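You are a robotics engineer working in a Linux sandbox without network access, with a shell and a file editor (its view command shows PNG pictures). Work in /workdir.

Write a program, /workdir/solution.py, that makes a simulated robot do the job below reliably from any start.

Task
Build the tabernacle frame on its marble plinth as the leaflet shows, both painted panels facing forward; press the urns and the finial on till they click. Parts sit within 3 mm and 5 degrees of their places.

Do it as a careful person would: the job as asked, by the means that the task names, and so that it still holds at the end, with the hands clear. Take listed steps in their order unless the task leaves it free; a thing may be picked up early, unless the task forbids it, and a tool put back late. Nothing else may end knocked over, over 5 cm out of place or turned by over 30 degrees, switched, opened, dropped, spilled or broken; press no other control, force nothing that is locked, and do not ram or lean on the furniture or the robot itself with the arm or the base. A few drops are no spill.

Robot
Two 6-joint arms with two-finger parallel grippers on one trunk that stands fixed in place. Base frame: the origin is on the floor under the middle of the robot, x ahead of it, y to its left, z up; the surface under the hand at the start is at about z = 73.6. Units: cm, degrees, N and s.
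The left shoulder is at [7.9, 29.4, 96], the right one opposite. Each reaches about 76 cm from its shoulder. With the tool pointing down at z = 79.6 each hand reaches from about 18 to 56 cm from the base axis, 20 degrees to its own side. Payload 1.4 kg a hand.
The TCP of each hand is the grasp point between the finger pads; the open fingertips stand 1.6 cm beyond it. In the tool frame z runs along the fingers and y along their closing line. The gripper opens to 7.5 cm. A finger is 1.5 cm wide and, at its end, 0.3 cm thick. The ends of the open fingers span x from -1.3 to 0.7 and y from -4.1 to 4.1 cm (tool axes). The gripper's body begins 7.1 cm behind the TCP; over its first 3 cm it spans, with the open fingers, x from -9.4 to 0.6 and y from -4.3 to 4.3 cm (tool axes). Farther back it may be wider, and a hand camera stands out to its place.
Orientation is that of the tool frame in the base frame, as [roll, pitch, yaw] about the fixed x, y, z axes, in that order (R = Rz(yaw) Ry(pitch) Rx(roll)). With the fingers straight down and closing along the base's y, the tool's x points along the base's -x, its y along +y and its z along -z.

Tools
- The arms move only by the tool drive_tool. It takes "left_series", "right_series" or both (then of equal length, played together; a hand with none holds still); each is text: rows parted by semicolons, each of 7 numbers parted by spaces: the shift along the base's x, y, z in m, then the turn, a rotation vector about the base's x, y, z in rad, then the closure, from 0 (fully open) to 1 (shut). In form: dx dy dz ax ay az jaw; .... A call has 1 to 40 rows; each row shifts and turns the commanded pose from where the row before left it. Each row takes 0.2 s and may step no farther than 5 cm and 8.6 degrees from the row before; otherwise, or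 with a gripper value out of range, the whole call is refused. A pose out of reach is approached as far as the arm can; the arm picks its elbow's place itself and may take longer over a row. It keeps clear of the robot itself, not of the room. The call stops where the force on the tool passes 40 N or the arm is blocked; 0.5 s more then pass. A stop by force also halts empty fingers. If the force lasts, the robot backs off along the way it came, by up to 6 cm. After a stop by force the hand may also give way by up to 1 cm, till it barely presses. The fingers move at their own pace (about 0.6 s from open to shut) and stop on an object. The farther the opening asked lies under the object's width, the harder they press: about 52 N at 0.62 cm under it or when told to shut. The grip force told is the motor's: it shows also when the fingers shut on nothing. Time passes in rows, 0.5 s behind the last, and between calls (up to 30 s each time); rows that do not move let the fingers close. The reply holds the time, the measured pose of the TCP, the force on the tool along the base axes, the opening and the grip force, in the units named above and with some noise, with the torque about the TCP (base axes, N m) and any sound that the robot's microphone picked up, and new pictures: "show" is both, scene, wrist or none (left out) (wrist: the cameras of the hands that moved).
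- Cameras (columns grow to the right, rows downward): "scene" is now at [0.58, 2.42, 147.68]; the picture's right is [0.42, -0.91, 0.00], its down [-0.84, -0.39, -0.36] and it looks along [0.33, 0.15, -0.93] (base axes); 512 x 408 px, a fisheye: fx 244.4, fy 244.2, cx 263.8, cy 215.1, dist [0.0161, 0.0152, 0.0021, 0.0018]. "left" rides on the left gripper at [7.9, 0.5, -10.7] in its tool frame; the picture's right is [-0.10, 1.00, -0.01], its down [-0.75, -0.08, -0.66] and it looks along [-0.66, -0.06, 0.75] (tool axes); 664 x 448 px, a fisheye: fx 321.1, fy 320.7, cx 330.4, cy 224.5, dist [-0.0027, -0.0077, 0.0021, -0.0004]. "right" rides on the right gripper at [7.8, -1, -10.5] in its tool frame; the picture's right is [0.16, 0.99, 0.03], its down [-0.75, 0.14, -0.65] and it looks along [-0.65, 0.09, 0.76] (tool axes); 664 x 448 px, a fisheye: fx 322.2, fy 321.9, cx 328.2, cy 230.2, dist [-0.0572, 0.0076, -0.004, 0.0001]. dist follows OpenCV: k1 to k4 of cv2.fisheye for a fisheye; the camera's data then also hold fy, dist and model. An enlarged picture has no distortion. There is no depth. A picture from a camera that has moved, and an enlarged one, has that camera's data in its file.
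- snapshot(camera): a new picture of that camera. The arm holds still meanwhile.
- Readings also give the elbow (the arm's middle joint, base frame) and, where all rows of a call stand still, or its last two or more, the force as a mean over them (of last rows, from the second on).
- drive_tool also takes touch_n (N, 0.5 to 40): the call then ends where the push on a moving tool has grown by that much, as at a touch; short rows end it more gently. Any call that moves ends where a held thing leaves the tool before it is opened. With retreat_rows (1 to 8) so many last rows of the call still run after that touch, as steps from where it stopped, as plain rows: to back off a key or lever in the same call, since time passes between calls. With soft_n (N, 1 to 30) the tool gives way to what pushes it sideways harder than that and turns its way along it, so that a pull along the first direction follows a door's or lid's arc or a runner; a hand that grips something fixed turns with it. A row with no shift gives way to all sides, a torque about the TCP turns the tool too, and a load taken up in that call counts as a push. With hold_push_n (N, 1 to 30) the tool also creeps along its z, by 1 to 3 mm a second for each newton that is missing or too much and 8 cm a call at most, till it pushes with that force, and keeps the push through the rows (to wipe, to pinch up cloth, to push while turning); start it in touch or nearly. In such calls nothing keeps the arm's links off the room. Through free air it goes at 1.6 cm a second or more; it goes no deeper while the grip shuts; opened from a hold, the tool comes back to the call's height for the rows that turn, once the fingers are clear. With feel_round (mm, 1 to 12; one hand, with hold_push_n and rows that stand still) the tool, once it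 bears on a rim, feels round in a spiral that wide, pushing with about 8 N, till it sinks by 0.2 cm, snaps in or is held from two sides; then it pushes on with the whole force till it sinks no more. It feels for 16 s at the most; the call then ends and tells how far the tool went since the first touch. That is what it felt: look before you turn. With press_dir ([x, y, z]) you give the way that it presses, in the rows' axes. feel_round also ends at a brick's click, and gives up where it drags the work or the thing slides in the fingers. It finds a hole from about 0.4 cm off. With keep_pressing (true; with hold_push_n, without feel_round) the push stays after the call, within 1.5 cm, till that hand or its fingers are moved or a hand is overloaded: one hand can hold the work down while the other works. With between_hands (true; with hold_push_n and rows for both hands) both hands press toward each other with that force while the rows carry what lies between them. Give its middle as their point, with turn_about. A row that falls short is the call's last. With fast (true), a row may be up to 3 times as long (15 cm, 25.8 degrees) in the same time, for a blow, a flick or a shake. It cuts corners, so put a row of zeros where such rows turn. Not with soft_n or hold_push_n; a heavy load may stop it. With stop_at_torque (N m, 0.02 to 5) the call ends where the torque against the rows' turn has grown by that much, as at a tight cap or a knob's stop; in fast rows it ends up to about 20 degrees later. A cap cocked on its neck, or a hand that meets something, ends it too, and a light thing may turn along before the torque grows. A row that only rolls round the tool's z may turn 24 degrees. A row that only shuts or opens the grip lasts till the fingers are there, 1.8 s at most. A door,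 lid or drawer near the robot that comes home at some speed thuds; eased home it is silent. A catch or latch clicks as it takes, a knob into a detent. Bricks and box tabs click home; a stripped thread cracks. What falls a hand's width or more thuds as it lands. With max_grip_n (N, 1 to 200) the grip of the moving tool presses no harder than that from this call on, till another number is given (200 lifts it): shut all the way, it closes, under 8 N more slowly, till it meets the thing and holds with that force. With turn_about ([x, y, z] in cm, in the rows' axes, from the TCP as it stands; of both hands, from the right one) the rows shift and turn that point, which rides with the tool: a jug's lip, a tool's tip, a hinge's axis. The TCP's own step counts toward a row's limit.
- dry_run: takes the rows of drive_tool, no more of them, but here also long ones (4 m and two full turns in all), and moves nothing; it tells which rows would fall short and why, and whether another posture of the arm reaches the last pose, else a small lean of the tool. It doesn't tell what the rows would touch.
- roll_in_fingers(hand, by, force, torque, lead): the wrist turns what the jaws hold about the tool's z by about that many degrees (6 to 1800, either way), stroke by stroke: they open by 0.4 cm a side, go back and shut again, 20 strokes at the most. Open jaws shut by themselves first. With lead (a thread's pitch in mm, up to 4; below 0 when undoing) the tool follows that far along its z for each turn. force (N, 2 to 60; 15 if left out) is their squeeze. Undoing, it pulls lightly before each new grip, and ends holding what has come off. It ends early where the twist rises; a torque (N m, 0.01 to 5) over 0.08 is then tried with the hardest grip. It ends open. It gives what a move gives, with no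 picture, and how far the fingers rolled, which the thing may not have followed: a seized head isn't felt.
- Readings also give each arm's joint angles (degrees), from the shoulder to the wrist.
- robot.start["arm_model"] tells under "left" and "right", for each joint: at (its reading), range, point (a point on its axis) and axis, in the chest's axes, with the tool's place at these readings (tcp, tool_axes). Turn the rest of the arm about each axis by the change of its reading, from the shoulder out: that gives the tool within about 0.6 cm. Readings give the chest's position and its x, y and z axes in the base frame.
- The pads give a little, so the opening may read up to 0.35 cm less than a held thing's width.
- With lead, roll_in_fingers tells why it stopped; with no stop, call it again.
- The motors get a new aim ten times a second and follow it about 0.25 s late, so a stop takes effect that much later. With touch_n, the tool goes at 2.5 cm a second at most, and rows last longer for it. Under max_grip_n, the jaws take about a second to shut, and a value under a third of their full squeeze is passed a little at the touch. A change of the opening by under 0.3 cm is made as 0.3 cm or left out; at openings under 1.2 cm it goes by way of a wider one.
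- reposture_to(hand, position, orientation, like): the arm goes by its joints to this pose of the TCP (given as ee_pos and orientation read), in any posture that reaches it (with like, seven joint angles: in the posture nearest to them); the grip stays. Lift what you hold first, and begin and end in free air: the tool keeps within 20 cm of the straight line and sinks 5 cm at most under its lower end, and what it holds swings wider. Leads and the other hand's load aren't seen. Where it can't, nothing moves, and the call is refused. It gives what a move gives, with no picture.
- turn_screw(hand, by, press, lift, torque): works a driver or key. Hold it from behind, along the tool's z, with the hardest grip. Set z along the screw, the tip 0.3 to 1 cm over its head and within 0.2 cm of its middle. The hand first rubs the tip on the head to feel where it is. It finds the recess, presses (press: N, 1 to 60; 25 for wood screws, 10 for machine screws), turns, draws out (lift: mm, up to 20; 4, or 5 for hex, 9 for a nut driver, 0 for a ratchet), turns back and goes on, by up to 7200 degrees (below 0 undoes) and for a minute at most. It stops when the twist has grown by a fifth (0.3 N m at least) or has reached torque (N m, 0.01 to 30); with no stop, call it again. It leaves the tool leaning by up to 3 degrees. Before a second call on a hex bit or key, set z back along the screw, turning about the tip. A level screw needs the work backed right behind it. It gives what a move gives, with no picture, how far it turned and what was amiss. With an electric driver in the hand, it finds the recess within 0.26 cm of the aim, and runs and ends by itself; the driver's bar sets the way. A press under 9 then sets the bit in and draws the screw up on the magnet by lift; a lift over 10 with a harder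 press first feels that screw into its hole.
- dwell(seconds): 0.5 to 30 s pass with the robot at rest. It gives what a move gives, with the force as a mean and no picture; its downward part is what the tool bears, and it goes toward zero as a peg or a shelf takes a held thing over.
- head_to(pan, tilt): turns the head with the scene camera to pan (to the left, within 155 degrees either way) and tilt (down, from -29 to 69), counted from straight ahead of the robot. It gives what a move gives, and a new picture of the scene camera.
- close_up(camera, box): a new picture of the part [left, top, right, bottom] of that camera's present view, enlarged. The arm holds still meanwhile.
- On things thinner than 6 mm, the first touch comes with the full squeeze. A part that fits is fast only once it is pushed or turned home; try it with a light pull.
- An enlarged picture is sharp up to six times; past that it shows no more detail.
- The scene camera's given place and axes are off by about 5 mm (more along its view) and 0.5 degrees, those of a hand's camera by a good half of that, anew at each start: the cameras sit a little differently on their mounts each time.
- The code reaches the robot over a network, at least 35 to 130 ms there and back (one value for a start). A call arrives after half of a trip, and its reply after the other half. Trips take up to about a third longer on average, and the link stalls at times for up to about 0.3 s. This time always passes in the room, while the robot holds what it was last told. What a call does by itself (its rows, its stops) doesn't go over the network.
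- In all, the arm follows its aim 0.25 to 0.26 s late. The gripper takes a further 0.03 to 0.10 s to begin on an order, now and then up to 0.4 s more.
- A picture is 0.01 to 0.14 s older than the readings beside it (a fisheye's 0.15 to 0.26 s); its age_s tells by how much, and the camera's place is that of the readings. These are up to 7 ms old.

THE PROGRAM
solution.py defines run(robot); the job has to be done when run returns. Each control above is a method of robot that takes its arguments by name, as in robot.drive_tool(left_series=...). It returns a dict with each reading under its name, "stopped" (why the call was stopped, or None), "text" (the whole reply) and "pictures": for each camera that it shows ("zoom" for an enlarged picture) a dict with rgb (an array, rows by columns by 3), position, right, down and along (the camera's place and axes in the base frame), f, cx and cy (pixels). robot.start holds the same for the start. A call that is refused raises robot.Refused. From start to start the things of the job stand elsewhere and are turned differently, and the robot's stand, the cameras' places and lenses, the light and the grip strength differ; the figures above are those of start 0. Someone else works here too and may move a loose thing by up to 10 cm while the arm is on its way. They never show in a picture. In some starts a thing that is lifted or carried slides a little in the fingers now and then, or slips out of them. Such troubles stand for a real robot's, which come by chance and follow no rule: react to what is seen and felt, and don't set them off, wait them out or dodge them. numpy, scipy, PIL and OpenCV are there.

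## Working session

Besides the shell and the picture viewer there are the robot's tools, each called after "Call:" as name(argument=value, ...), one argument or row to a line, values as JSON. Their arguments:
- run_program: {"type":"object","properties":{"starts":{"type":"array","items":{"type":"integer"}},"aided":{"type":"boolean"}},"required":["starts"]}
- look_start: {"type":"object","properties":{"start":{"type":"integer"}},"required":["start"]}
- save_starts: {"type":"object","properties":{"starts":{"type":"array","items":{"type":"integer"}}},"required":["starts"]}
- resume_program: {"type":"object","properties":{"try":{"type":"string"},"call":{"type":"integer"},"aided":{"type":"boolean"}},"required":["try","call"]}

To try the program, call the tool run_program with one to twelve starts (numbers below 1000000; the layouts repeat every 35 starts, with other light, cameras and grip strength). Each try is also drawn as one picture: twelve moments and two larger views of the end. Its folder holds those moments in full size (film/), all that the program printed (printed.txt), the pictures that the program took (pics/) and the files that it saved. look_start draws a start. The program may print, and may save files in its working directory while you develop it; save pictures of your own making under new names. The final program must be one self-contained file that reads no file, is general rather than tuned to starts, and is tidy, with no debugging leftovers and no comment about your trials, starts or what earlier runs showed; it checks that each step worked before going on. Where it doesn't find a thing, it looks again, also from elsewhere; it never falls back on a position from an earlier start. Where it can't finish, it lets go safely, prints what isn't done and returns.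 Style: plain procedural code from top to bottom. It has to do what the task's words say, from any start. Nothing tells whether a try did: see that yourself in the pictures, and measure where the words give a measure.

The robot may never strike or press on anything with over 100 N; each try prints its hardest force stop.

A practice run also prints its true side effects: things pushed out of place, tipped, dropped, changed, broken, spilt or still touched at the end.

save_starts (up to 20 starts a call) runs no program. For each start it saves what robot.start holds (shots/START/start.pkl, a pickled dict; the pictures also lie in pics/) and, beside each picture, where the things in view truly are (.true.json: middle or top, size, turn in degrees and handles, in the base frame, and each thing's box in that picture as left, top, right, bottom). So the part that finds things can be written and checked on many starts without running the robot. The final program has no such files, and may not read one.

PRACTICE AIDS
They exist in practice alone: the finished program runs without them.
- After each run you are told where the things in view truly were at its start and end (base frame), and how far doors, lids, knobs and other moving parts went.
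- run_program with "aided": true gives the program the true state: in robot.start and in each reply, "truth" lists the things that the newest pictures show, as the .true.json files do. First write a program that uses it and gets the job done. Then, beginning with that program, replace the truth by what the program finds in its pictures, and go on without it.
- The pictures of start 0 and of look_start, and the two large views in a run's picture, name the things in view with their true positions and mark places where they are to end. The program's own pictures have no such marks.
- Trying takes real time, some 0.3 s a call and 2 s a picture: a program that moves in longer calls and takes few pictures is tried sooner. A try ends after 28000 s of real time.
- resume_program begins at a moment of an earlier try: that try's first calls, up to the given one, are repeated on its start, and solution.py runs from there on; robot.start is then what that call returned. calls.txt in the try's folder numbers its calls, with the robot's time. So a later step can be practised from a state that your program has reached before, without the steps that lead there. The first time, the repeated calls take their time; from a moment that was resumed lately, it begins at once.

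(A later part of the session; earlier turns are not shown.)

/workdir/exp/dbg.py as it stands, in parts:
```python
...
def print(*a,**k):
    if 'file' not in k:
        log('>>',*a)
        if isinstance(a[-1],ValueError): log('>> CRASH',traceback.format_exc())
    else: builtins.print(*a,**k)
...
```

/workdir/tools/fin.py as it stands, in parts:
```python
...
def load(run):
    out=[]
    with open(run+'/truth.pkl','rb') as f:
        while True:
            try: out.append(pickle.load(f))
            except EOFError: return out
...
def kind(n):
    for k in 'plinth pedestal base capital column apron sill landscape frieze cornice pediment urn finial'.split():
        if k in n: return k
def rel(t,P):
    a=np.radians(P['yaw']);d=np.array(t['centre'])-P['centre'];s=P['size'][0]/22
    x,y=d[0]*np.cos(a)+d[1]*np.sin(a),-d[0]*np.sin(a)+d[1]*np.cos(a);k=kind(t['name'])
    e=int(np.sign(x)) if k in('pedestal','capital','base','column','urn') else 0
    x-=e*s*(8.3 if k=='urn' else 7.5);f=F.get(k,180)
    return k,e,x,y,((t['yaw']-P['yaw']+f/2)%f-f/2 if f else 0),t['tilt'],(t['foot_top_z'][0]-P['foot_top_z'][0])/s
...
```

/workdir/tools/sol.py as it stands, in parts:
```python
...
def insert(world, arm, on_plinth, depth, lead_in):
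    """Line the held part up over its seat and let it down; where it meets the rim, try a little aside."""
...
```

Call:
resume_program(
  try="073_start217",
  call=703,
  aided=true,
)

```text
start 217: the program ran to its end; ended at 1357 s after 3 calls; force stops 0; side effects: none; picture: runs/074_start217/film.png
truly, at the start (base frame, cm): marble plinth middle [49.5, -0.4, 75.5], turned -106.0 degrees; blue pedestal middle [35.1, 6.0, 76.3], turned -18.0 degrees; column base middle [39.6, -22.6, 75.1], turned -11.0 degrees; red column middle [50.0, -27.9, 79.5], turned 120.0 degrees; column capital middle [31.3, -28.8, 74.7], turned 164.0 degrees; blue pedestal middle [51.7, -44.8, 76.3], turned -89.0 degrees; column base middle [48.2, -39.8, 75.1], turned -113.0 degrees; red column middle [48.9, -32.2, 79.5], turned 73.0 degrees; column capital middle [60.9, -40.5, 74.7], turned 48.0 degrees; blue apron panel middle [57.2, -1.7, 75.6], turned 88.0 degrees; gilt sill middle [32.0, 18.3, 74.5], turned 80.0 degrees; landscape panel middle [57.8, -31.5, 80.2], turned -138.0 degrees; blue frieze middle [41.3, 25.9, 75.9], turned 72.0 degrees; gilt cornice middle [52.3, 24.3, 74.8], turned -77.0 degrees; gilt pediment middle [66.3, 25.8, 76.1], turned 167.0 degrees; gilt urn middle [32.7, -10.6, 75.1], turned -51.0 degrees
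truly, at the end (base frame, cm): marble plinth middle [49.5, -0.4, 75.5], turned -106.0 degrees; red column middle [51.5, 6.3, 86.9], turned -115.0 degrees; red column middle [47.5, -7.4, 86.9], turned 129.0 degrees; gilt sill middle [49.5, -0.5, 79.3], turned -107.0 degrees; landscape panel middle [49.5, -0.5, 85.3], turned -107.0 degrees; blue frieze middle [49.5, -0.6, 93.5], turned 73.0 degrees; gilt cornice middle [49.5, -0.6, 94.5], turned 73.0 degrees; gilt pediment middle [49.5, -0.7, 96.8], turned -106.0 degrees; gilt urn middle [51.7, 7.0, 96.3], turned 89.0 degrees; gilt urn middle [47.2, -8.1, 96.3], turned -136.0 degrees; red finial middle [49.5, -0.7, 99.5], turned -166.0 degrees
marble plinth [49.5, -0.4, 75.5] [20.9, 7.1, 3.0] -106.0 0 [73.9, 77.0]
blue pedestal [51.5, 6.4, 78.2] [3.6, 3.6, 4.8] 73.0 0 [75.8, 80.6]
column base [51.5, 6.3, 81.0] [3.0, 2.9, 2.4] 27.0 0 [79.8, 82.2]
red column [51.5, 6.3, 86.9] [2.0, 2.0, 11.1] -115.0 0 [81.3, 92.5]
column capital [47.5, -7.3, 90.8] [2.9, 2.9, 1.5] 163.0 0 [90.1, 91.6]
blue pedestal [47.4, -7.3, 78.2] [3.6, 3.6, 4.8] -16.0 0 [75.8, 80.6]
column base [47.5, -7.3, 81.0] [3.0, 2.9, 2.4] -78.0 0 [79.8, 82.2]
red column [47.5, -7.4, 86.9] [2.0, 2.0, 11.1] 129.0 0 [81.3, 92.5]
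column capital [51.5, 6.3, 90.8] [2.9, 2.9, 1.5] 163.0 0 [90.1, 91.6]
blue apron panel [49.5, -0.4, 77.0] [10.3, 0.8, 3.4] -107.0 0 [75.3, 78.6]
gilt sill [49.5, -0.5, 79.3] [19.6, 4.9, 1.1] -107.0 0 [78.7, 79.8]
landscape panel [49.5, -0.5, 85.3] [10.1, 1.0, 12.5] -107.0 0 [79.1, 91.5]
blue frieze [49.5, -0.6, 93.5] [18.1, 3.6, 3.9] 73.0 0 [91.6, 95.5]
gilt cornice [49.5, -0.6, 94.5] [20.4, 5.3, 1.7] 73.0 0 [93.7, 95.4]
gilt pediment [49.5, -0.7, 96.8] [12.2, 2.3, 4.3] -106.0 0 [94.6, 98.9]
gilt urn [51.7, 7.0, 96.3] [2.3, 2.3, 3.3] 89.0 0 [94.7, 98.0]
gilt urn [47.2, -8.1, 96.3] [2.3, 2.3, 3.3] -136.0 0 [94.7, 98.0]
red finial [49.5, -0.7, 99.5] [2.0, 2.0, 2.9] -166.0 0 [98.1, 100.9]
```

```bash
cd /workdir && cp final_072.py solution.py && md5sum solution.py
```

```text
466a952555fcb2ef46f48f94116b66f1  solution.py
```

```bash
cd /workdir; ls runs | wc -l; ls runs/*/truth.pkl | wc -l; ls runs/*/truth.pkl | sed 's/_start.*//' | sort | uniq -c | tr '\n' ' '; wc -l src/*
```

```text
239
48
      7 runs/050       1 runs/051       1 runs/052       7 runs/053       1 runs/054       7 runs/055       7 runs/056       1 runs/057       1 runs/058       1 runs/059       7 runs/060       7 runs/071     16 src/00_head.py
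    61 src/10_geom.py
   113 src/20_shapes.py
   124 src/25_kit.py
   210 src/30_camera.py
    98 src/40_fit.py
   229 src/50_find.py
   159 src/60_arm.py
    68 src/62_body.py
   255 src/65_move.py
   166 src/70_look.py
   311 src/80_plan.py
   168 src/82_stock.py
   372 src/85_skill.py
   117 src/90_run.py
  2467 total
```

```bash
cd /workdir && cat > tools/stack.py <<'EOF'
import glob,sys,numpy as np
sys.path.insert(0,'/workdir/tools')
from fin import *
K='pedestal apron sill base column capital landscape frieze cornice pediment urn finial'.split()
rows=[]
print(' '*24,' '.join('%11s'%k for k in K))
for run in sorted(sum((glob.glob('/workdir/runs/%s*'%r) for r in sys.argv[1:]),[])):
    P=None;last={}
    for c,n,T in load(run):
        T=T['things'] if isinstance(T,dict) else T
        for t in T:
            if 'plinth' in t['name']: P=t
        for t in T:
            if P and kind(t['name']) not in (None,'plinth'):
                r=rel(t,P)
                if np.hypot(*r[2:4])<1: last[r[:2]]=np.array(t['centre'][:2])-P['centre'][:2]
    a=np.radians(P['yaw']);ax=np.array([np.cos(a),np.sin(a)])
    if ax[1]<0: ax=-ax
    R=np.array([ax,[ax[1],-ax[0]]])
    row=[]
    for k in K:
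        v=[last[q] for q in last if q[0]==k]
        ok=len(v)==(2 if k in('pedestal','base','column','capital','urn') else 1)
        row.append(R@np.mean(v,0) if ok else [np.nan]*2)
    rows.append(row)
    print('%-14s %5.2f %4.2f'%(run.split('/')[-1],*ax),' '.join('%5.2f,%5.2f'%tuple(r) for r in row))
rows=np.array(rows)
print('mean'.ljust(25),' '.join('%5.2f,%5.2f'%tuple(r) for r in np.nanmean(rows,0)))
print('sd'.ljust(25),' '.join('%5.2f,%5.2f'%tuple(r) for r in np.nanstd(rows,0)))
EOF
python tools/stack.py 050 053 056 060 071
```

```text
                            pedestal       apron        sill        base      column     capital   landscape      frieze     cornice    pediment         urn      finial
050_start140    0.96 0.29  0.05, 0.01  0.10, 0.03  0.00, 0.00  0.03, 0.06  0.02, 0.11  0.07, 0.12 -0.12, 0.07 -0.03, 0.10 -0.03, 0.10  0.07, 0.12   nan,  nan   nan,  nan
050_start141   -0.26 0.97 -0.05,-0.01  0.00, 0.00 -0.10,-0.03 -0.10,-0.03 -0.11, 0.02 -0.11, 0.02 -0.10,-0.03 -0.19,-0.05 -0.19,-0.05 -0.19,-0.05   nan,  nan   nan,  nan
050_start146   -0.67 0.74 -0.04,-0.03  0.00, 0.00  0.00, 0.00 -0.10, 0.04 -0.14, 0.01 -0.18,-0.03  0.00, 0.00 -0.22,-0.06 -0.15,-0.13 -0.22,-0.06   nan,  nan   nan,  nan
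050_start149    0.98 0.21  0.09, 0.07  0.00, 0.00  0.08, 0.12  0.09, 0.07  0.09, 0.07  0.14, 0.08  0.08, 0.12  0.17, 0.14  0.10, 0.02  0.10, 0.02   nan,  nan   nan,  nan
050_start154   -0.64 0.77 -0.03, 0.04 -0.06, 0.08 -0.08,-0.06 -0.07, 0.01 -0.10, 0.04 -0.10, 0.04  0.00, 0.00 -0.14, 0.01 -0.14, 0.01 -0.14, 0.01   nan,  nan   nan,  nan
050_start157   -0.44 0.90  0.04, 0.02  0.00, 0.00  0.00, 0.00 -0.00, 0.00 -0.04,-0.02 -0.00, 0.00  0.00, 0.00 -0.09,-0.04 -0.09,-0.04 -0.09,-0.04   nan,  nan   nan,  nan
050_start162   -0.10 0.99  0.04, 0.05  0.00, 0.00  0.10, 0.01  0.09, 0.06  0.09, 0.11  0.09, 0.11  0.10, 0.01 -0.01, 0.10 -0.01, 0.10 -0.01, 0.10   nan,  nan   nan,  nan
053_start164   -0.02 1.00  0.00, 0.00  0.10, 0.00  0.00, 0.00 -0.05,-0.00  0.00,-0.05 -0.00, 0.05 -0.10,-0.00 -0.10,-0.00 -0.10,-0.00 -0.10,-0.00   nan,  nan   nan,  nan
053_start165    0.39 0.92 -0.05, 0.02  0.00, 0.00 -0.09, 0.04 -0.05, 0.02 -0.05, 0.02 -0.03, 0.07  0.00, 0.00 -0.09, 0.04  0.00, 0.00 -0.09, 0.04   nan,  nan   nan,  nan
053_start169    0.95 0.31 -0.06, 0.03  0.00, 0.00  0.00, 0.00 -0.02, 0.05  0.00, 0.00  0.00, 0.00 -0.03, 0.10  0.10, 0.03  0.06, 0.13  0.06, 0.13   nan,  nan   nan,  nan
053_start170   -0.10 0.99  0.04, 0.05  0.10, 0.01 -0.01, 0.10 -0.01, 0.05 -0.05, 0.04 -0.05, 0.04 -0.11, 0.09 -0.10,-0.01 -0.10,-0.01 -0.11, 0.09   nan,  nan   nan,  nan
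053_start172   -0.05 1.00 -0.00, 0.00  0.00, 0.00 -0.10,-0.01 -0.05,-0.00 -0.05,-0.00 -0.05, 0.05 -0.10,-0.01 -0.10,-0.01 -0.10,-0.01   nan,  nan   nan,  nan   nan,  nan
053_start173    0.05 1.00  0.10,-0.01  0.00, 0.00  0.11, 0.09  0.10, 0.04  0.10, 0.04  0.10, 0.04  0.20, 0.09  0.11, 0.09  0.11, 0.09  0.01, 0.10   nan,  nan   nan,  nan
053_start174   -0.34 0.94 -0.05,-0.02  0.03,-0.09 -0.09,-0.03  0.00, 0.00  0.00, 0.00 -0.06, 0.03  0.00, 0.00  0.00, 0.00 -0.03, 0.09 -0.03, 0.09   nan,  nan   nan,  nan
056_start137   -0.05 1.00 -0.00, 0.05  0.00, 0.00 -0.01, 0.10 -0.05, 0.05 -0.05, 0.05 -0.05, 0.05 -0.11, 0.09 -0.10,-0.01 -0.10,-0.01 -0.11, 0.09   nan,  nan   nan,  nan
056_start138    0.05 1.00  0.10, 0.04  0.10,-0.01  0.11, 0.09  0.10, 0.04  0.10, 0.04  0.11, 0.09  0.11, 0.09  0.01, 0.10  0.11, 0.09  0.00, 0.00   nan,  nan   nan,  nan
056_start166   -0.12 0.99  0.05, 0.01  0.10, 0.01  0.00, 0.00  0.00,-0.00  0.00,-0.00 -0.01, 0.05  0.10, 0.01 -0.10,-0.01  0.00, 0.00  0.00, 0.00 -0.01, 0.05   nan,  nan
056_start185    0.22 0.97  0.06, 0.04  0.12, 0.07  0.12, 0.07  0.06, 0.04  0.06, 0.04  0.06, 0.04  0.12, 0.07   nan,  nan   nan,  nan   nan,  nan   nan,  nan   nan,  nan
056_start187    0.22 0.97 -0.04, 0.06  0.00, 0.00 -0.10, 0.02 -0.04, 0.06 -0.04, 0.06   nan,  nan   nan,  nan   nan,  nan   nan,  nan   nan,  nan   nan,  nan   nan,  nan
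056_start188    1.00 0.03 -0.00, 0.00 -0.10,-0.00  0.00, 0.00   nan,  nan   nan,  nan   nan,  nan   nan,  nan   nan,  nan   nan,  nan   nan,  nan   nan,  nan   nan,  nan
056_start196    0.29 0.96  0.00, 0.00  0.00, 0.00  0.00, 0.00 -0.05, 0.01 -0.10, 0.03 -0.05, 0.01 -0.10, 0.03 -0.10, 0.03 -0.10, 0.03 -0.12,-0.07   nan,  nan   nan,  nan
060_start131   -0.12 0.99  0.00,-0.00  0.10, 0.01  0.00, 0.00  0.00,-0.00 -0.06, 0.04 -0.06, 0.04  0.00, 0.00 -0.11, 0.09 -0.10,-0.01 -0.10,-0.01   nan,  nan   nan,  nan
060_start150    0.22 0.97  0.01, 0.05  0.12, 0.07  0.12, 0.07  0.06, 0.04  0.12, 0.07  0.12, 0.07  0.02, 0.10  0.14, 0.17  0.14, 0.17  0.14, 0.17   nan,  nan   nan,  nan
060_start152    0.22 0.97  0.05,-0.01  0.02, 0.10  0.00, 0.00  0.05,-0.01  0.00, 0.00  0.01, 0.05 -0.10, 0.02  0.00, 0.00  0.00, 0.00  0.02, 0.10   nan,  nan   nan,  nan
060_start153    1.00 0.03  0.05,-0.05  0.00, 0.00  0.00, 0.00  0.05,-0.05  0.05,-0.05  0.05, 0.00  0.00,-0.10  0.00, 0.00  0.00, 0.00  0.00, 0.00   nan,  nan   nan,  nan
060_start161    0.29 0.96 -0.06,-0.03  0.00, 0.00 -0.12,-0.07 -0.08,-0.08 -0.08,-0.08 -0.11,-0.02 -0.12,-0.07 -0.12,-0.07 -0.12,-0.07 -0.12,-0.07 -0.11,-0.02 -0.12,-0.07
060_start172   -0.05 1.00 -0.00, 0.00 -0.01, 0.10  0.00, 0.00  0.05, 0.00  0.05, 0.05  0.05, 0.05  0.00, 0.00  0.10, 0.01  0.09, 0.11  0.09, 0.11   nan,  nan   nan,  nan
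060_start173    0.05 1.00  0.10,-0.01  0.00, 0.00  0.10,-0.01  0.10, 0.04  0.10, 0.04  0.10, 0.04  0.10,-0.01  0.10,-0.01  0.10,-0.01  0.20,-0.01   nan,  nan   nan,  nan
071_start108    0.39 0.92 -0.02,-0.05  0.00, 0.00  0.00, 0.00 -0.02,-0.05   nan,  nan   nan,  nan   nan,  nan   nan,  nan   nan,  nan   nan,  nan   nan,  nan   nan,  nan
071_start128   -0.02 1.00 -0.05,-0.00  0.00, 0.00  0.00, 0.00 -0.05,-0.00   nan,  nan   nan,  nan   nan,  nan   nan,  nan   nan,  nan   nan,  nan   nan,  nan   nan,  nan
071_start146   -0.67 0.74 -0.04,-0.03 -0.07,-0.07  0.07,-0.07  0.00,-0.00   nan,  nan   nan,  nan   nan,  nan   nan,  nan   nan,  nan   nan,  nan   nan,  nan   nan,  nan
071_start80     0.22 0.97 -0.00, 0.00  0.00, 0.00  0.00, 0.00 -0.00, 0.00   nan,  nan   nan,  nan   nan,  nan   nan,  nan   nan,  nan   nan,  nan   nan,  nan   nan,  nan
071_start83     1.00 0.03  0.05,-0.05  0.10, 0.00  0.10,-0.10  0.05,-0.05   nan,  nan   nan,  nan   nan,  nan   nan,  nan   nan,  nan   nan,  nan   nan,  nan   nan,  nan
071_start91     0.29 0.96 -0.05, 0.01  0.00, 0.00  0.00, 0.00 -0.08,-0.08   nan,  nan   nan,  nan   nan,  nan   nan,  nan   nan,  nan   nan,  nan   nan,  nan   nan,  nan
071_start95     0.39 0.92 -0.07,-0.03  0.00, 0.00 -0.09, 0.04 -0.03, 0.07   nan,  nan   nan,  nan   nan,  nan   nan,  nan   nan,  nan   nan,  nan   nan,  nan   nan,  nan
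mean                       0.01, 0.01  0.02, 0.01  0.00, 0.01  0.00, 0.01 -0.00, 0.03  0.00, 0.04 -0.01, 0.03 -0.04, 0.03 -0.03, 0.02 -0.03, 0.04 -0.06, 0.02 -0.12,-0.07
sd                         0.05, 0.03  0.05, 0.04  0.07, 0.05  0.06, 0.04  0.07, 0.04  0.08, 0.04  0.09, 0.05  0.10, 0.06  0.09, 0.07  0.10, 0.07  0.05, 0.03  0.00, 0.00
```

```bash
cd /workdir && cat src/85_skill.py
```

```text
# ---------------------------------------------------------------- picking and placing

SHUT = 0.3
LIGHT_GRIP, FULL_GRIP = {'apron': 3, 'landscape': 5, 'base': 5, 'pediment': 5}, 200
FAIR_LIKENESS, GOOD_LIKENESS = 0.35, 0.5

# Where to try a part on its seat: how far along the line of sight, where the camera is least sure, and across it.
TRIES = [(0, 0), (0.16, 0), (0, 0.15), (-0.16, 0), (0, -0.15), (0.32, 0), (0.16, 0.16), (0.16, -0.16), (-0.32, 0),
         (-0.16, 0.16), (-0.16, -0.16), (0, 0.3), (0, -0.3)]
LOW_ENOUGH = {'capital': 0.7, 'base': 0.55, 'urn': 0.4, 'finial': 0.4}

# Parts that are not pushed onto their seats but drop the last bit; a push on a base can jolt the loose sill.
LOWEST_AIM = {'capital': 0, 'base': 0.25}


def fingers(arm):
    return [{'shape': FINGER_SHAPES[side], 'pose': tool_pose(arm) @ shift(side * (arm['width'] / 2 + 0.12) * Y)}
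            for side in ENDS]


def see_held(world, arm, view, guesses=()):
    """Find how the part sits in the fingers, and give how well its edges fit; an unexpected pose must fit better."""
    part, tool, camera, mount = arm['held'], tool_pose(arm), view['camera'], true_mount(arm)
    things = blockers(world) + fingers(arm)
    views = [dict(view, balls=without_fingers(view['balls']))] + glance(world, part, things)

    def refit(expected, handicap, slip=np.eye(4)):
        part['pose'], camera['pose'] = tool @ slip @ expected, tool @ mount
        sliding = [freedom([part], tool[:3, 3], [0.2, 0.1, 0.2], [1, 3, 1], tool[:3, :3])] if handicap else []
        fit(views, [part], things, [camera_freedom(view, part)] + sliding, CLOSE_FIT)
        change = mount @ inverse(camera['pose']) @ part['pose'] @ inverse(expected)
        handicap += min(length(change[:3, 3]) / 10 + length(turn_between(np.eye(4), change)) / 120, 0.18)
        score = likeness(world, views, part, without(things, part)) - handicap
        return score, agreement(views, [part], things)[0], part['pose'], camera['pose']

    tried = [refit(part['in_hand'], 0), refit(part['in_hand'], 0.03)]
    tried += [refit(guess, 0.03 if k else -0.07) for k, guess in enumerate(guesses)]
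    if arm['width'] < part['width'] - 0.25:
        tried += [refit(shift(-drop * tool[2, :3]) @ part['in_hand'], 0.03) for drop in np.arange(1, 7, 0.5)]
    if best(tried)[1] < 0.75:
        slips = [shift([x, 0, z]) @ turn(tilt * Y) for x in (-0.7, 0, 0.7) for z in (-0.6, 0, 0.6, 1.2)
                 for tilt in (-12, 0, 12)] + [turn(end * tilt) for end in ENDS for tilt in (12 * X, 12 * Z, 26 * Y)]
        tried += [refit(part['in_hand'], 0.12 / len(views), slip) for slip in slips]
    _, matched, part['pose'], camera['pose'] = best(tried)
    part['in_hand'], part['width'] = mount @ inverse(camera['pose']) @ part['pose'], arm['width']
    trim_to(arm, camera)
    log('  views', [np.array(agreement([v], [part], things)) for v in views], np.array([t[0] for t in tried[:6]]), len(tried))
    shot(views, world['parts'], part['kind'])
    if arm['width'] < SHUT:
        raise Setback('the %s has slipped out' % part['kind'])
    return matched


def draw_up(world, arm):
    """Pull upward harder and harder, swaying to and fro, till a panel is out of its rack."""
    start, joints = tool_pose(arm), arm['joints']
    up, across = (overdrive(arm, joints, start[:3, 3], way) for way in (Z, start[:3, 1] * [1, 1, 0]))
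    for count, newtons in enumerate(np.arange(1.5, 9, 0.5)):
        lead = newtons * up + max(newtons - 3.5, 0) * np.outer([0, 0.22, 0.3, 0.3], (-1) ** count * across)
        drive(world, arm, link_poses(arm, joints + lead)[-1], touching=True)
        log('    draw', newtons, (tool_pose(arm) - start)[:3, 3], arm['width'])
        if (tool_pose(arm) - start)[2, 3] > 2.7:
            return
    put_back(world, arm, start)


def put_back(world, arm, tool):
    kind = arm['held']['kind']
    glide(world, arm, tool, 0.8)
    home_in(world, arm, tool, 0.4)
    let_go(world, arm)
    raise Setback('the %s did not come along' % kind)


def close_on(world, arm, part, grip, width):
    """Shut the fingers; gives the part's likely poses in them, from squared up by the pads to as askew as it stood.

    A panel that is taken askew is drawn from its rack under a light grip, as a hard one would wedge it there.
    """
    in_hand = max(inverse(tool_pose(arm)) @ part['pose'] @ symmetries(part['kind']), key=lambda at: np.trace(at @ grip))
    askew = in_hand @ grip
    slant = angle(askew[:3, 1], Y)
    gently = slant > 2.5 and part['kind'] in PANELS
    if slant > 2.5 or by_short_peg(part['kind'], width):
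        set_opening(world, arm, 0, max_grip_n=LIGHT_GRIP.get(part['kind'], 10))
    set_opening(world, arm, 0, max_grip_n=LIGHT_GRIP[part['kind']] if gently else FULL_GRIP)
    if not -0.45 < arm['width'] + 0.15 - width < 0.45 + slant / 12:
        raise Setback('the fingers missed the %s' % part['kind'])
    guesses = [shift(-askew[1, 3] * Y) @ turn(share * np.degrees(np.cross(askew[:3, 1], Y))) @ in_hand
               for share in np.linspace(1, 0, int(slant / 5) + 1)]
    part['in_hand'], part['width'] = guesses[0], width - 0.15
    arm['held'], arm['pressed'] = part, part if part['kind'] in PRESSED else None
    carry_along(arm)
    if gently:
        draw_up(world, arm)
    return guesses


def pick_up(world, move):
    """Take a part and lift it; tells whether things still lay as the move was planned for."""
    part, arm, count = move['part'], move['arm'], len(world['parts'])
    approach = inverse(part['pose']) @ move['tool']
    arm['opening'] = opening_for(move['width'])
    travel_to(world, arm, move['tool'] @ shift(-BACK_OFF * Z))
    view = look(world, arm)
    if not still_there(world, view, part):
        forget(world, part)
    forget_gone(world, view, [other for other in without(loose_parts(world), part)
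                              if length(middle_of(other) - eye_of(view)) < 30])
    if world['ghosts']:
        find_parts(world, view)
        if len(world['parts']) < count:
            raise Setback('a part is not where it was')
        world['ghosts'] = []
        return False
    home_in(world, arm, part['pose'] @ approach @ shift(-BACK_OFF * Z), 0.5)
    home_in(world, arm, part['pose'] @ approach @ shift(-0.4 * Z), 0.4)
    still_there(world, look(world, arm), part)
    if by_short_peg(part['kind'], move['width']):
        home_in(world, arm, part['pose'] @ shift(0.25 * Z) @ approach, 0.15)
        set_opening(world, arm, move['width'] + 1.1)
        approach = shift(-0.22 * Z) @ approach
    home_in(world, arm, part['pose'] @ approach, 0.15)
    take(world, arm, part, move['grip'], move['width'])
    return True


def take(world, arm, part, grip, width):
    """Grip a part and lift it, and see that it has come along and how it sits in the fingers."""
    stood, height, racked = part['pose'], middle_of(part)[2], part['kind'] in PANELS
    guesses = close_on(world, arm, part, grip, width)
    lift(world, arm, height + LIFT - middle_of(part)[2])
    set_opening(world, arm, 0, max_grip_n=FULL_GRIP)
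    view = look(world, arm)
    see_held(world, arm, view, guesses + [inverse(tool_pose(arm)) @ stood] * racked)
    if racked and middle_of(part)[2] < height + 1.7:
        put_back(world, arm, shift((height - middle_of(part)[2]) * Z) @ tool_pose(arm))


def lift(world, arm, height):
    """Raise the held part; where it does not come along, leave it."""
    start = tool_pose(arm)
    inward = unit(arm['foot'] - start[:3, 3])
    targets = np.array([shift(height * Z + back * inward) @ start for back in (0, 0.5, 1, 2, 3)])
    try:
        home_in(world, arm, targets[np.minimum(joints_for(arm, targets)[1], 0).argmax()], 0.8)
    except Setback:
        if arm['width'] > SHUT and (tool_pose(arm) - start)[2, 3] < 1:
            let_go(world, arm)
        raise


def lower(world, arm, goal, depth):
    """Let the held part straight down, shaking it where it catches; gives the height at which it stays."""
    part = arm['held']
    height = (part['pose'] - goal)[2, 3]
    tool, lowest = shift(-height * Z) @ tool_pose(arm), LOWEST_AIM.get(part['kind'], -0.4)
    entered = depth - 0.15 + 0.3 * (part['kind'] in ('pedestal', 'base'))
    for _ in range(8):
        aim, before = max(min(height, depth) - 0.8, lowest), min(height, depth - 0.2)
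        glide(world, arm, shift(aim * Z) @ tool, 0.4, touching=True)
        log('    low %.2f'%aim, (part['pose'] - goal)[:3, 3], turn_between(goal, part['pose']).round(1), arm['force'].round())
        if max(aim + 0.35, 0.2) < (part['pose'] - goal)[2, 3] < entered:
            wiggle(world, arm, shift(aim * Z) @ tool)
            log('    wig     ', (part['pose'] - goal)[:3, 3], turn_between(goal, part['pose']).round(1), arm['force'].round())
        height = (part['pose'] - goal)[2, 3]
        if aim == lowest or not (0.27 if part['kind'] in PRESSED else 0.14) < height < before - 0.15:
            break
    return height


def let_go(world, arm):
    """Open a little for the part to settle, then further; a tilted hand rises as it draws back."""
    glide(world, arm, tool_pose(arm))
    arm['held'] = None
    for opening in (arm['width'] + 0.65, opening_for(arm['width'])):
        set_opening(world, arm, opening, max_grip_n=FULL_GRIP)
    tool = tool_pose(arm)
    way = [tool @ shift(min(1.5 * back, 1.3) * tool[2, 0] * X - back * Z) for back in np.linspace(0, BACK_OFF, 10)]
    last = len(way) - 1 - np.minimum(joints_for(arm, np.array(way[::-1]))[1], -1).argmax()
    drive(world, arm, readings_for(arm, way[:last] + [way[last]] * 3))


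def touch_down(world, arm, most):
    """Go on downward till the held part is borne, and let go."""
    tool = tool_pose(arm)
    for depth in np.arange(0.9, most, 0.4):
        glide(world, arm, shift(-depth * Z) @ tool, 0.4, touching=True)
        if (tool - tool_pose(arm))[2, 3] < 0.95 * depth - 0.2:
            break
    let_go(world, arm)


def set_down(world, arm, place):
    """Put the held part on the mat."""
    part = arm['held']
    travel_to(world, arm, shift(LIFT * Z) @ place @ inverse(part['in_hand']))
    doubt = 0.6 if see_held(world, arm, look(world, arm)) > 0.55 else 3
    home_in(world, arm, shift(doubt * Z) @ place @ inverse(part['in_hand']), 0.3)
    touch_down(world, arm, doubt + 2)
    rest = turn(np.degrees(np.cross(place[:3, 2], Z)) * (place[2, 2] > 0.9)) @ place
    part['pose'] = settled(world, part['shape'], rest[:3, :3], middle_of(part))
    if not still_there(world, look(world, arm, [part]), part):
        raise Setback('the %s did not stay where it was put' % part['kind'])


def insert(world, arm, on_plinth, depth, lead_in):
    """Line the held part up over its seat and let it down; where it meets the rim, try a little aside."""
    part, plinth = arm['held'], the_plinth(world)
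    anchor = plinth['pose']

    def tool_for(offset):
        return shift(offset) @ plinth['pose'] @ on_plinth @ inverse(part['in_hand'])

    def check_grip():
        joints, room = joints_for(arm, approaches(tool_for(0 * Z))[:4])
        apart = arm_gaps(arm_balls(arm, joints, arm['width']), obstacles(world, part), 1)
        if room.min() < -1 or apart.min() < -0.3:
            raise Setback('the grip on the %s no longer suits its seat' % part['kind'])

    def see_both():
        move_along(frame_parts(world), anchor @ inverse(plinth['pose']))
        view = look(world, arm)
        if see_held(world, arm, view) < 0.5:
            raise Setback('the %s has turned in the fingers' % part['kind'])
        if not see_frame(world, view, screens(world, arm)):
            raise Setback('the frame is not where it was')
        check_grip()

    check_grip()
    travel_to(world, arm, tool_for(LIFT * Z + lead_in))
    see_both()
    anchor = plinth['pose']
    swoop(world, arm, tool_for((depth + 0.9) * Z + lead_in / 2), lead_in)
    see_both()
    sight = heading((part['pose'] - tool_pose(arm) @ arm['mount'])[:3, 3])
    inward = 0.08 * unit(arm['foot'] - part['pose'][:3, 3]) * (part['kind'] == 'pedestal')
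    for count, (along, across) in enumerate(TRIES):
        aside = inward + moved(turn(sight * Z), [along + 0.08 * (part['kind'] in PRESSED), across, 0])
        hover = aside + (depth + 0.45) * Z
        for share in (1, 0.7, 0.5, 0.5):
            swoop(world, arm, between(tool_pose(arm), tool_for(hover), [share])[0], lead_in)
            see_both()
            goal = plinth['pose'] @ on_plinth
            miss = (part['pose'] - goal)[:3, 3] - hover
            log('    hov', aside, miss, turn_between(goal, part['pose']).round(1), 'sight %.0f' % sight)
            if length(miss[:2]) + abs(turn_between(goal, part['pose'])[2]) * part['shape']['size'][0] / 200 < 0.1:
                break
        low_enough = max(LOW_ENOUGH.get(part['kind'], 0.27), min(0.27 + 0.1 * count, depth - 0.35, 0.6))
        if lower(world, arm, goal, depth) < low_enough or part.get('clicked'):
            return
        glide(world, arm, tool_for(hover), 0.5, touching=True)
    raise Setback('the %s does not go onto its seat' % part['kind'])


def seating(world, hand_views, part, home, seat):
    """How well the pictures show a part that was let go, and whether it sits on its seat, not perched or leaning."""
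    part['pose'], things, tried = home, blockers(world), []
    scene_views = glance(world, part, things)
    if agreement(hand_views + scene_views, [part], things)[1] < 5 * part['shape']['radius']:
        return FAIR_LIKENESS, True
    rise, lean = seat[3] * world['scale'], np.degrees(min(seat[3] / part['shape']['size'][0], 0.25))
    faults = [shift(height * Z) @ turn(tilt * Y) for height, tilt in ((rise, 0), (rise / 2, lean), (rise / 2, -lean))]
    faults += [turn(end * 9 * X) for end in ENDS if part['kind'] == 'landscape']
    play = ([0.15, 0.15, 0.1], [1, 1, 5]) if part['kind'] in SLIDE else ([0.06, 0.06, 0.04], 1)
    for faulty, offset in enumerate([np.eye(4)] + faults):
        part['pose'], views = home @ offset, [dict(view, camera=dict(view['camera'])) for view in hand_views]
        free = freedom([part], part['pose'][:3, 3], *((0.3, 6) if faulty else play))
        fit(views + scene_views, [part], things, [free, *map(camera_freedom, views)], CLOSE_FIT[not faulty:])
        score = likeness(world, views + scene_views, part, without(things, part))
        tried.append((score - 0.2 * bool(faulty), part['pose']))
    score, part['pose'] = best(tried)
    log('   seen', np.array([t[0] for t in tried]), middle_of(part) - middle_of(dict(part, pose=home)), turn_between(home, part['pose']), len(hand_views), len(scene_views))
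    shot(hand_views + scene_views, world['parts'], 'after')
    astray = length(middle_of(part) - moved(home, part['shape']['middle']))
    return score, astray < 0.4 and angle(part['pose'][:3, 2], Z) < 5


def check_seat(world, arm, part, home, seat):
    """Count a part to the frame once it is seen on its seat, if need be with the hand out of the way."""
    score, seated = seating(world, [look(world, arm, [part])], part, home, seat)
    if score < GOOD_LIKENESS or not seated:
        park(world, arm)
        score, seated = seating(world, [], part, home, seat)
    if score < FAIR_LIKENESS or not seated:
        raise Setback('the %s does not sit on its seat' % part['kind'])
    part['twist'] = abs(turn_between(home, part['pose'])[2]) * (part['kind'] in SLIDE)
    part['pose'], part['seat'] = home, seat


def seat_part(world, arm, place, seat):
    """Put the held part on its seat."""
    part, plinth = arm['held'], the_plinth(world)
    on_plinth, slide = inverse(plinth['pose']) @ place, SLIDE.get(part['kind'], 0)
    clear_of_apron = 0.7 * np.sign(seat[1]) * plinth['pose'][:3, 0] * (part['kind'] == 'pedestal')
    try:
        insert(world, arm, on_plinth, seat[3] * world['scale'] - slide, clear_of_apron)
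    except Setback as why:
        if arm['width'] > SHUT or length((part['pose'] - place)[:3, 3]) > LIFT + 1:
            glide(world, arm, shift(clear_of_apron) @ tool_pose(arm))
            raise
        print('Over its seat:', why)
    let_go(world, arm)
    check_seat(world, arm, part, shift(-slide * Z) @ plinth['pose'] @ on_plinth, seat)


def square_up(world, arm, part):
    """Pinch a part that has turned on its peg, so that the pads set it straight."""
    set_opening(world, arm, 0, max_grip_n=FULL_GRIP)
    let_go(world, arm)
    check_seat(world, arm, part, part['pose'], part.pop('seat'))


def press_home(world, arm, part, grip, width):
    """Grip a seated part and push it straight down, harder and harder till it clicks."""
    home = part['pose']
    close_on(world, arm, part, grip, width)
    tool = tool_pose(arm)

    def push(newtons, sunk, touching):
        joints = solve_joints(arm, readings_for(arm, [shift(-depth * Z) @ tool for depth in sunk]))[0]
        lead = np.array(newtons)[:, None] * overdrive(arm, joints, home[:3, 3])
        drive(world, arm, link_poses(arm, joints + lead)[-1], touching)

    try:
        for force in range(6, HARDEST_PUSH + 1, 3):
            push([force - 2, force - 1, force, force, force], [(tool - tool_pose(arm))[2, 3]], True)
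            log('    press', force, (part['pose'] - home)[:3, 3], turn_between(tool, tool_pose(arm)).round(1), arm['force'].round(1))
            if part.get('clicked'):
                break
        push(np.linspace(force, 0.5, 10), np.linspace((tool - tool_pose(arm))[2, 3], 0.1, 10), False)
    finally:
        arm['held'], part['pose'] = None, home
    let_go(world, arm)
    if not part.get('clicked'):
        raise Setback('the %s has not clicked on' % part['kind'])


def finish_off(world, part):
    """Bring the open fingers round a seated part, and press it on or set it straight."""
    part['regrips'] = part.get('regrips', 0) + 1
    arm, tool, width = (plan_press if part['kind'] in PRESSED else plan_pinch)(world, part)
    grip, arm['opening'] = inverse(part['pose']) @ tool, opening_for(width)
    park(world, other_arm(world, arm))
    world['failures'].append(tool)
    travel_to(world, arm, tool @ shift(-BACK_OFF * Z))
    if not see_frame(world, look(world, arm), blockers(world)):
        raise Setback('the frame is not where it was')
    home_in(world, arm, part['pose'] @ grip, 0.15)
    if part['kind'] in PRESSED:
        press_home(world, arm, part, grip, width)
    else:
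        square_up(world, arm, part)
    world['failures'].pop()


def put_away(world, arm):
    """Put the held part down wherever its present grip allows."""
    part, side = arm['held'], int(arm is world['arms'][1])
    grip = [inverse(part['in_hand'])[None], np.array([arm['width']]), None]
    hanging = turn_between(np.eye(4), DOWN @ part['in_hand'])
    for rest in RESTS[part['kind']] + [hanging]:
        tables = [grip_table(world, part, shift(0.5 * Z) @ at, grip) for at in free_places(world, part, 5, [rest])]
        worth, tool = best([(-np.inf, None)] + [(-costs[side, 0] - grudges(world, tools[side, 0]), tools[side, 0])
                                                for costs, tools in tables])
        if np.isfinite(worth):
            world['failures'].append(tool)
            set_down(world, arm, shift(-0.5 * Z) @ tool @ part['in_hand'])
            world['failures'].pop()
            return
    raise Setback('there is no room to put the %s down' % part['kind'])
```

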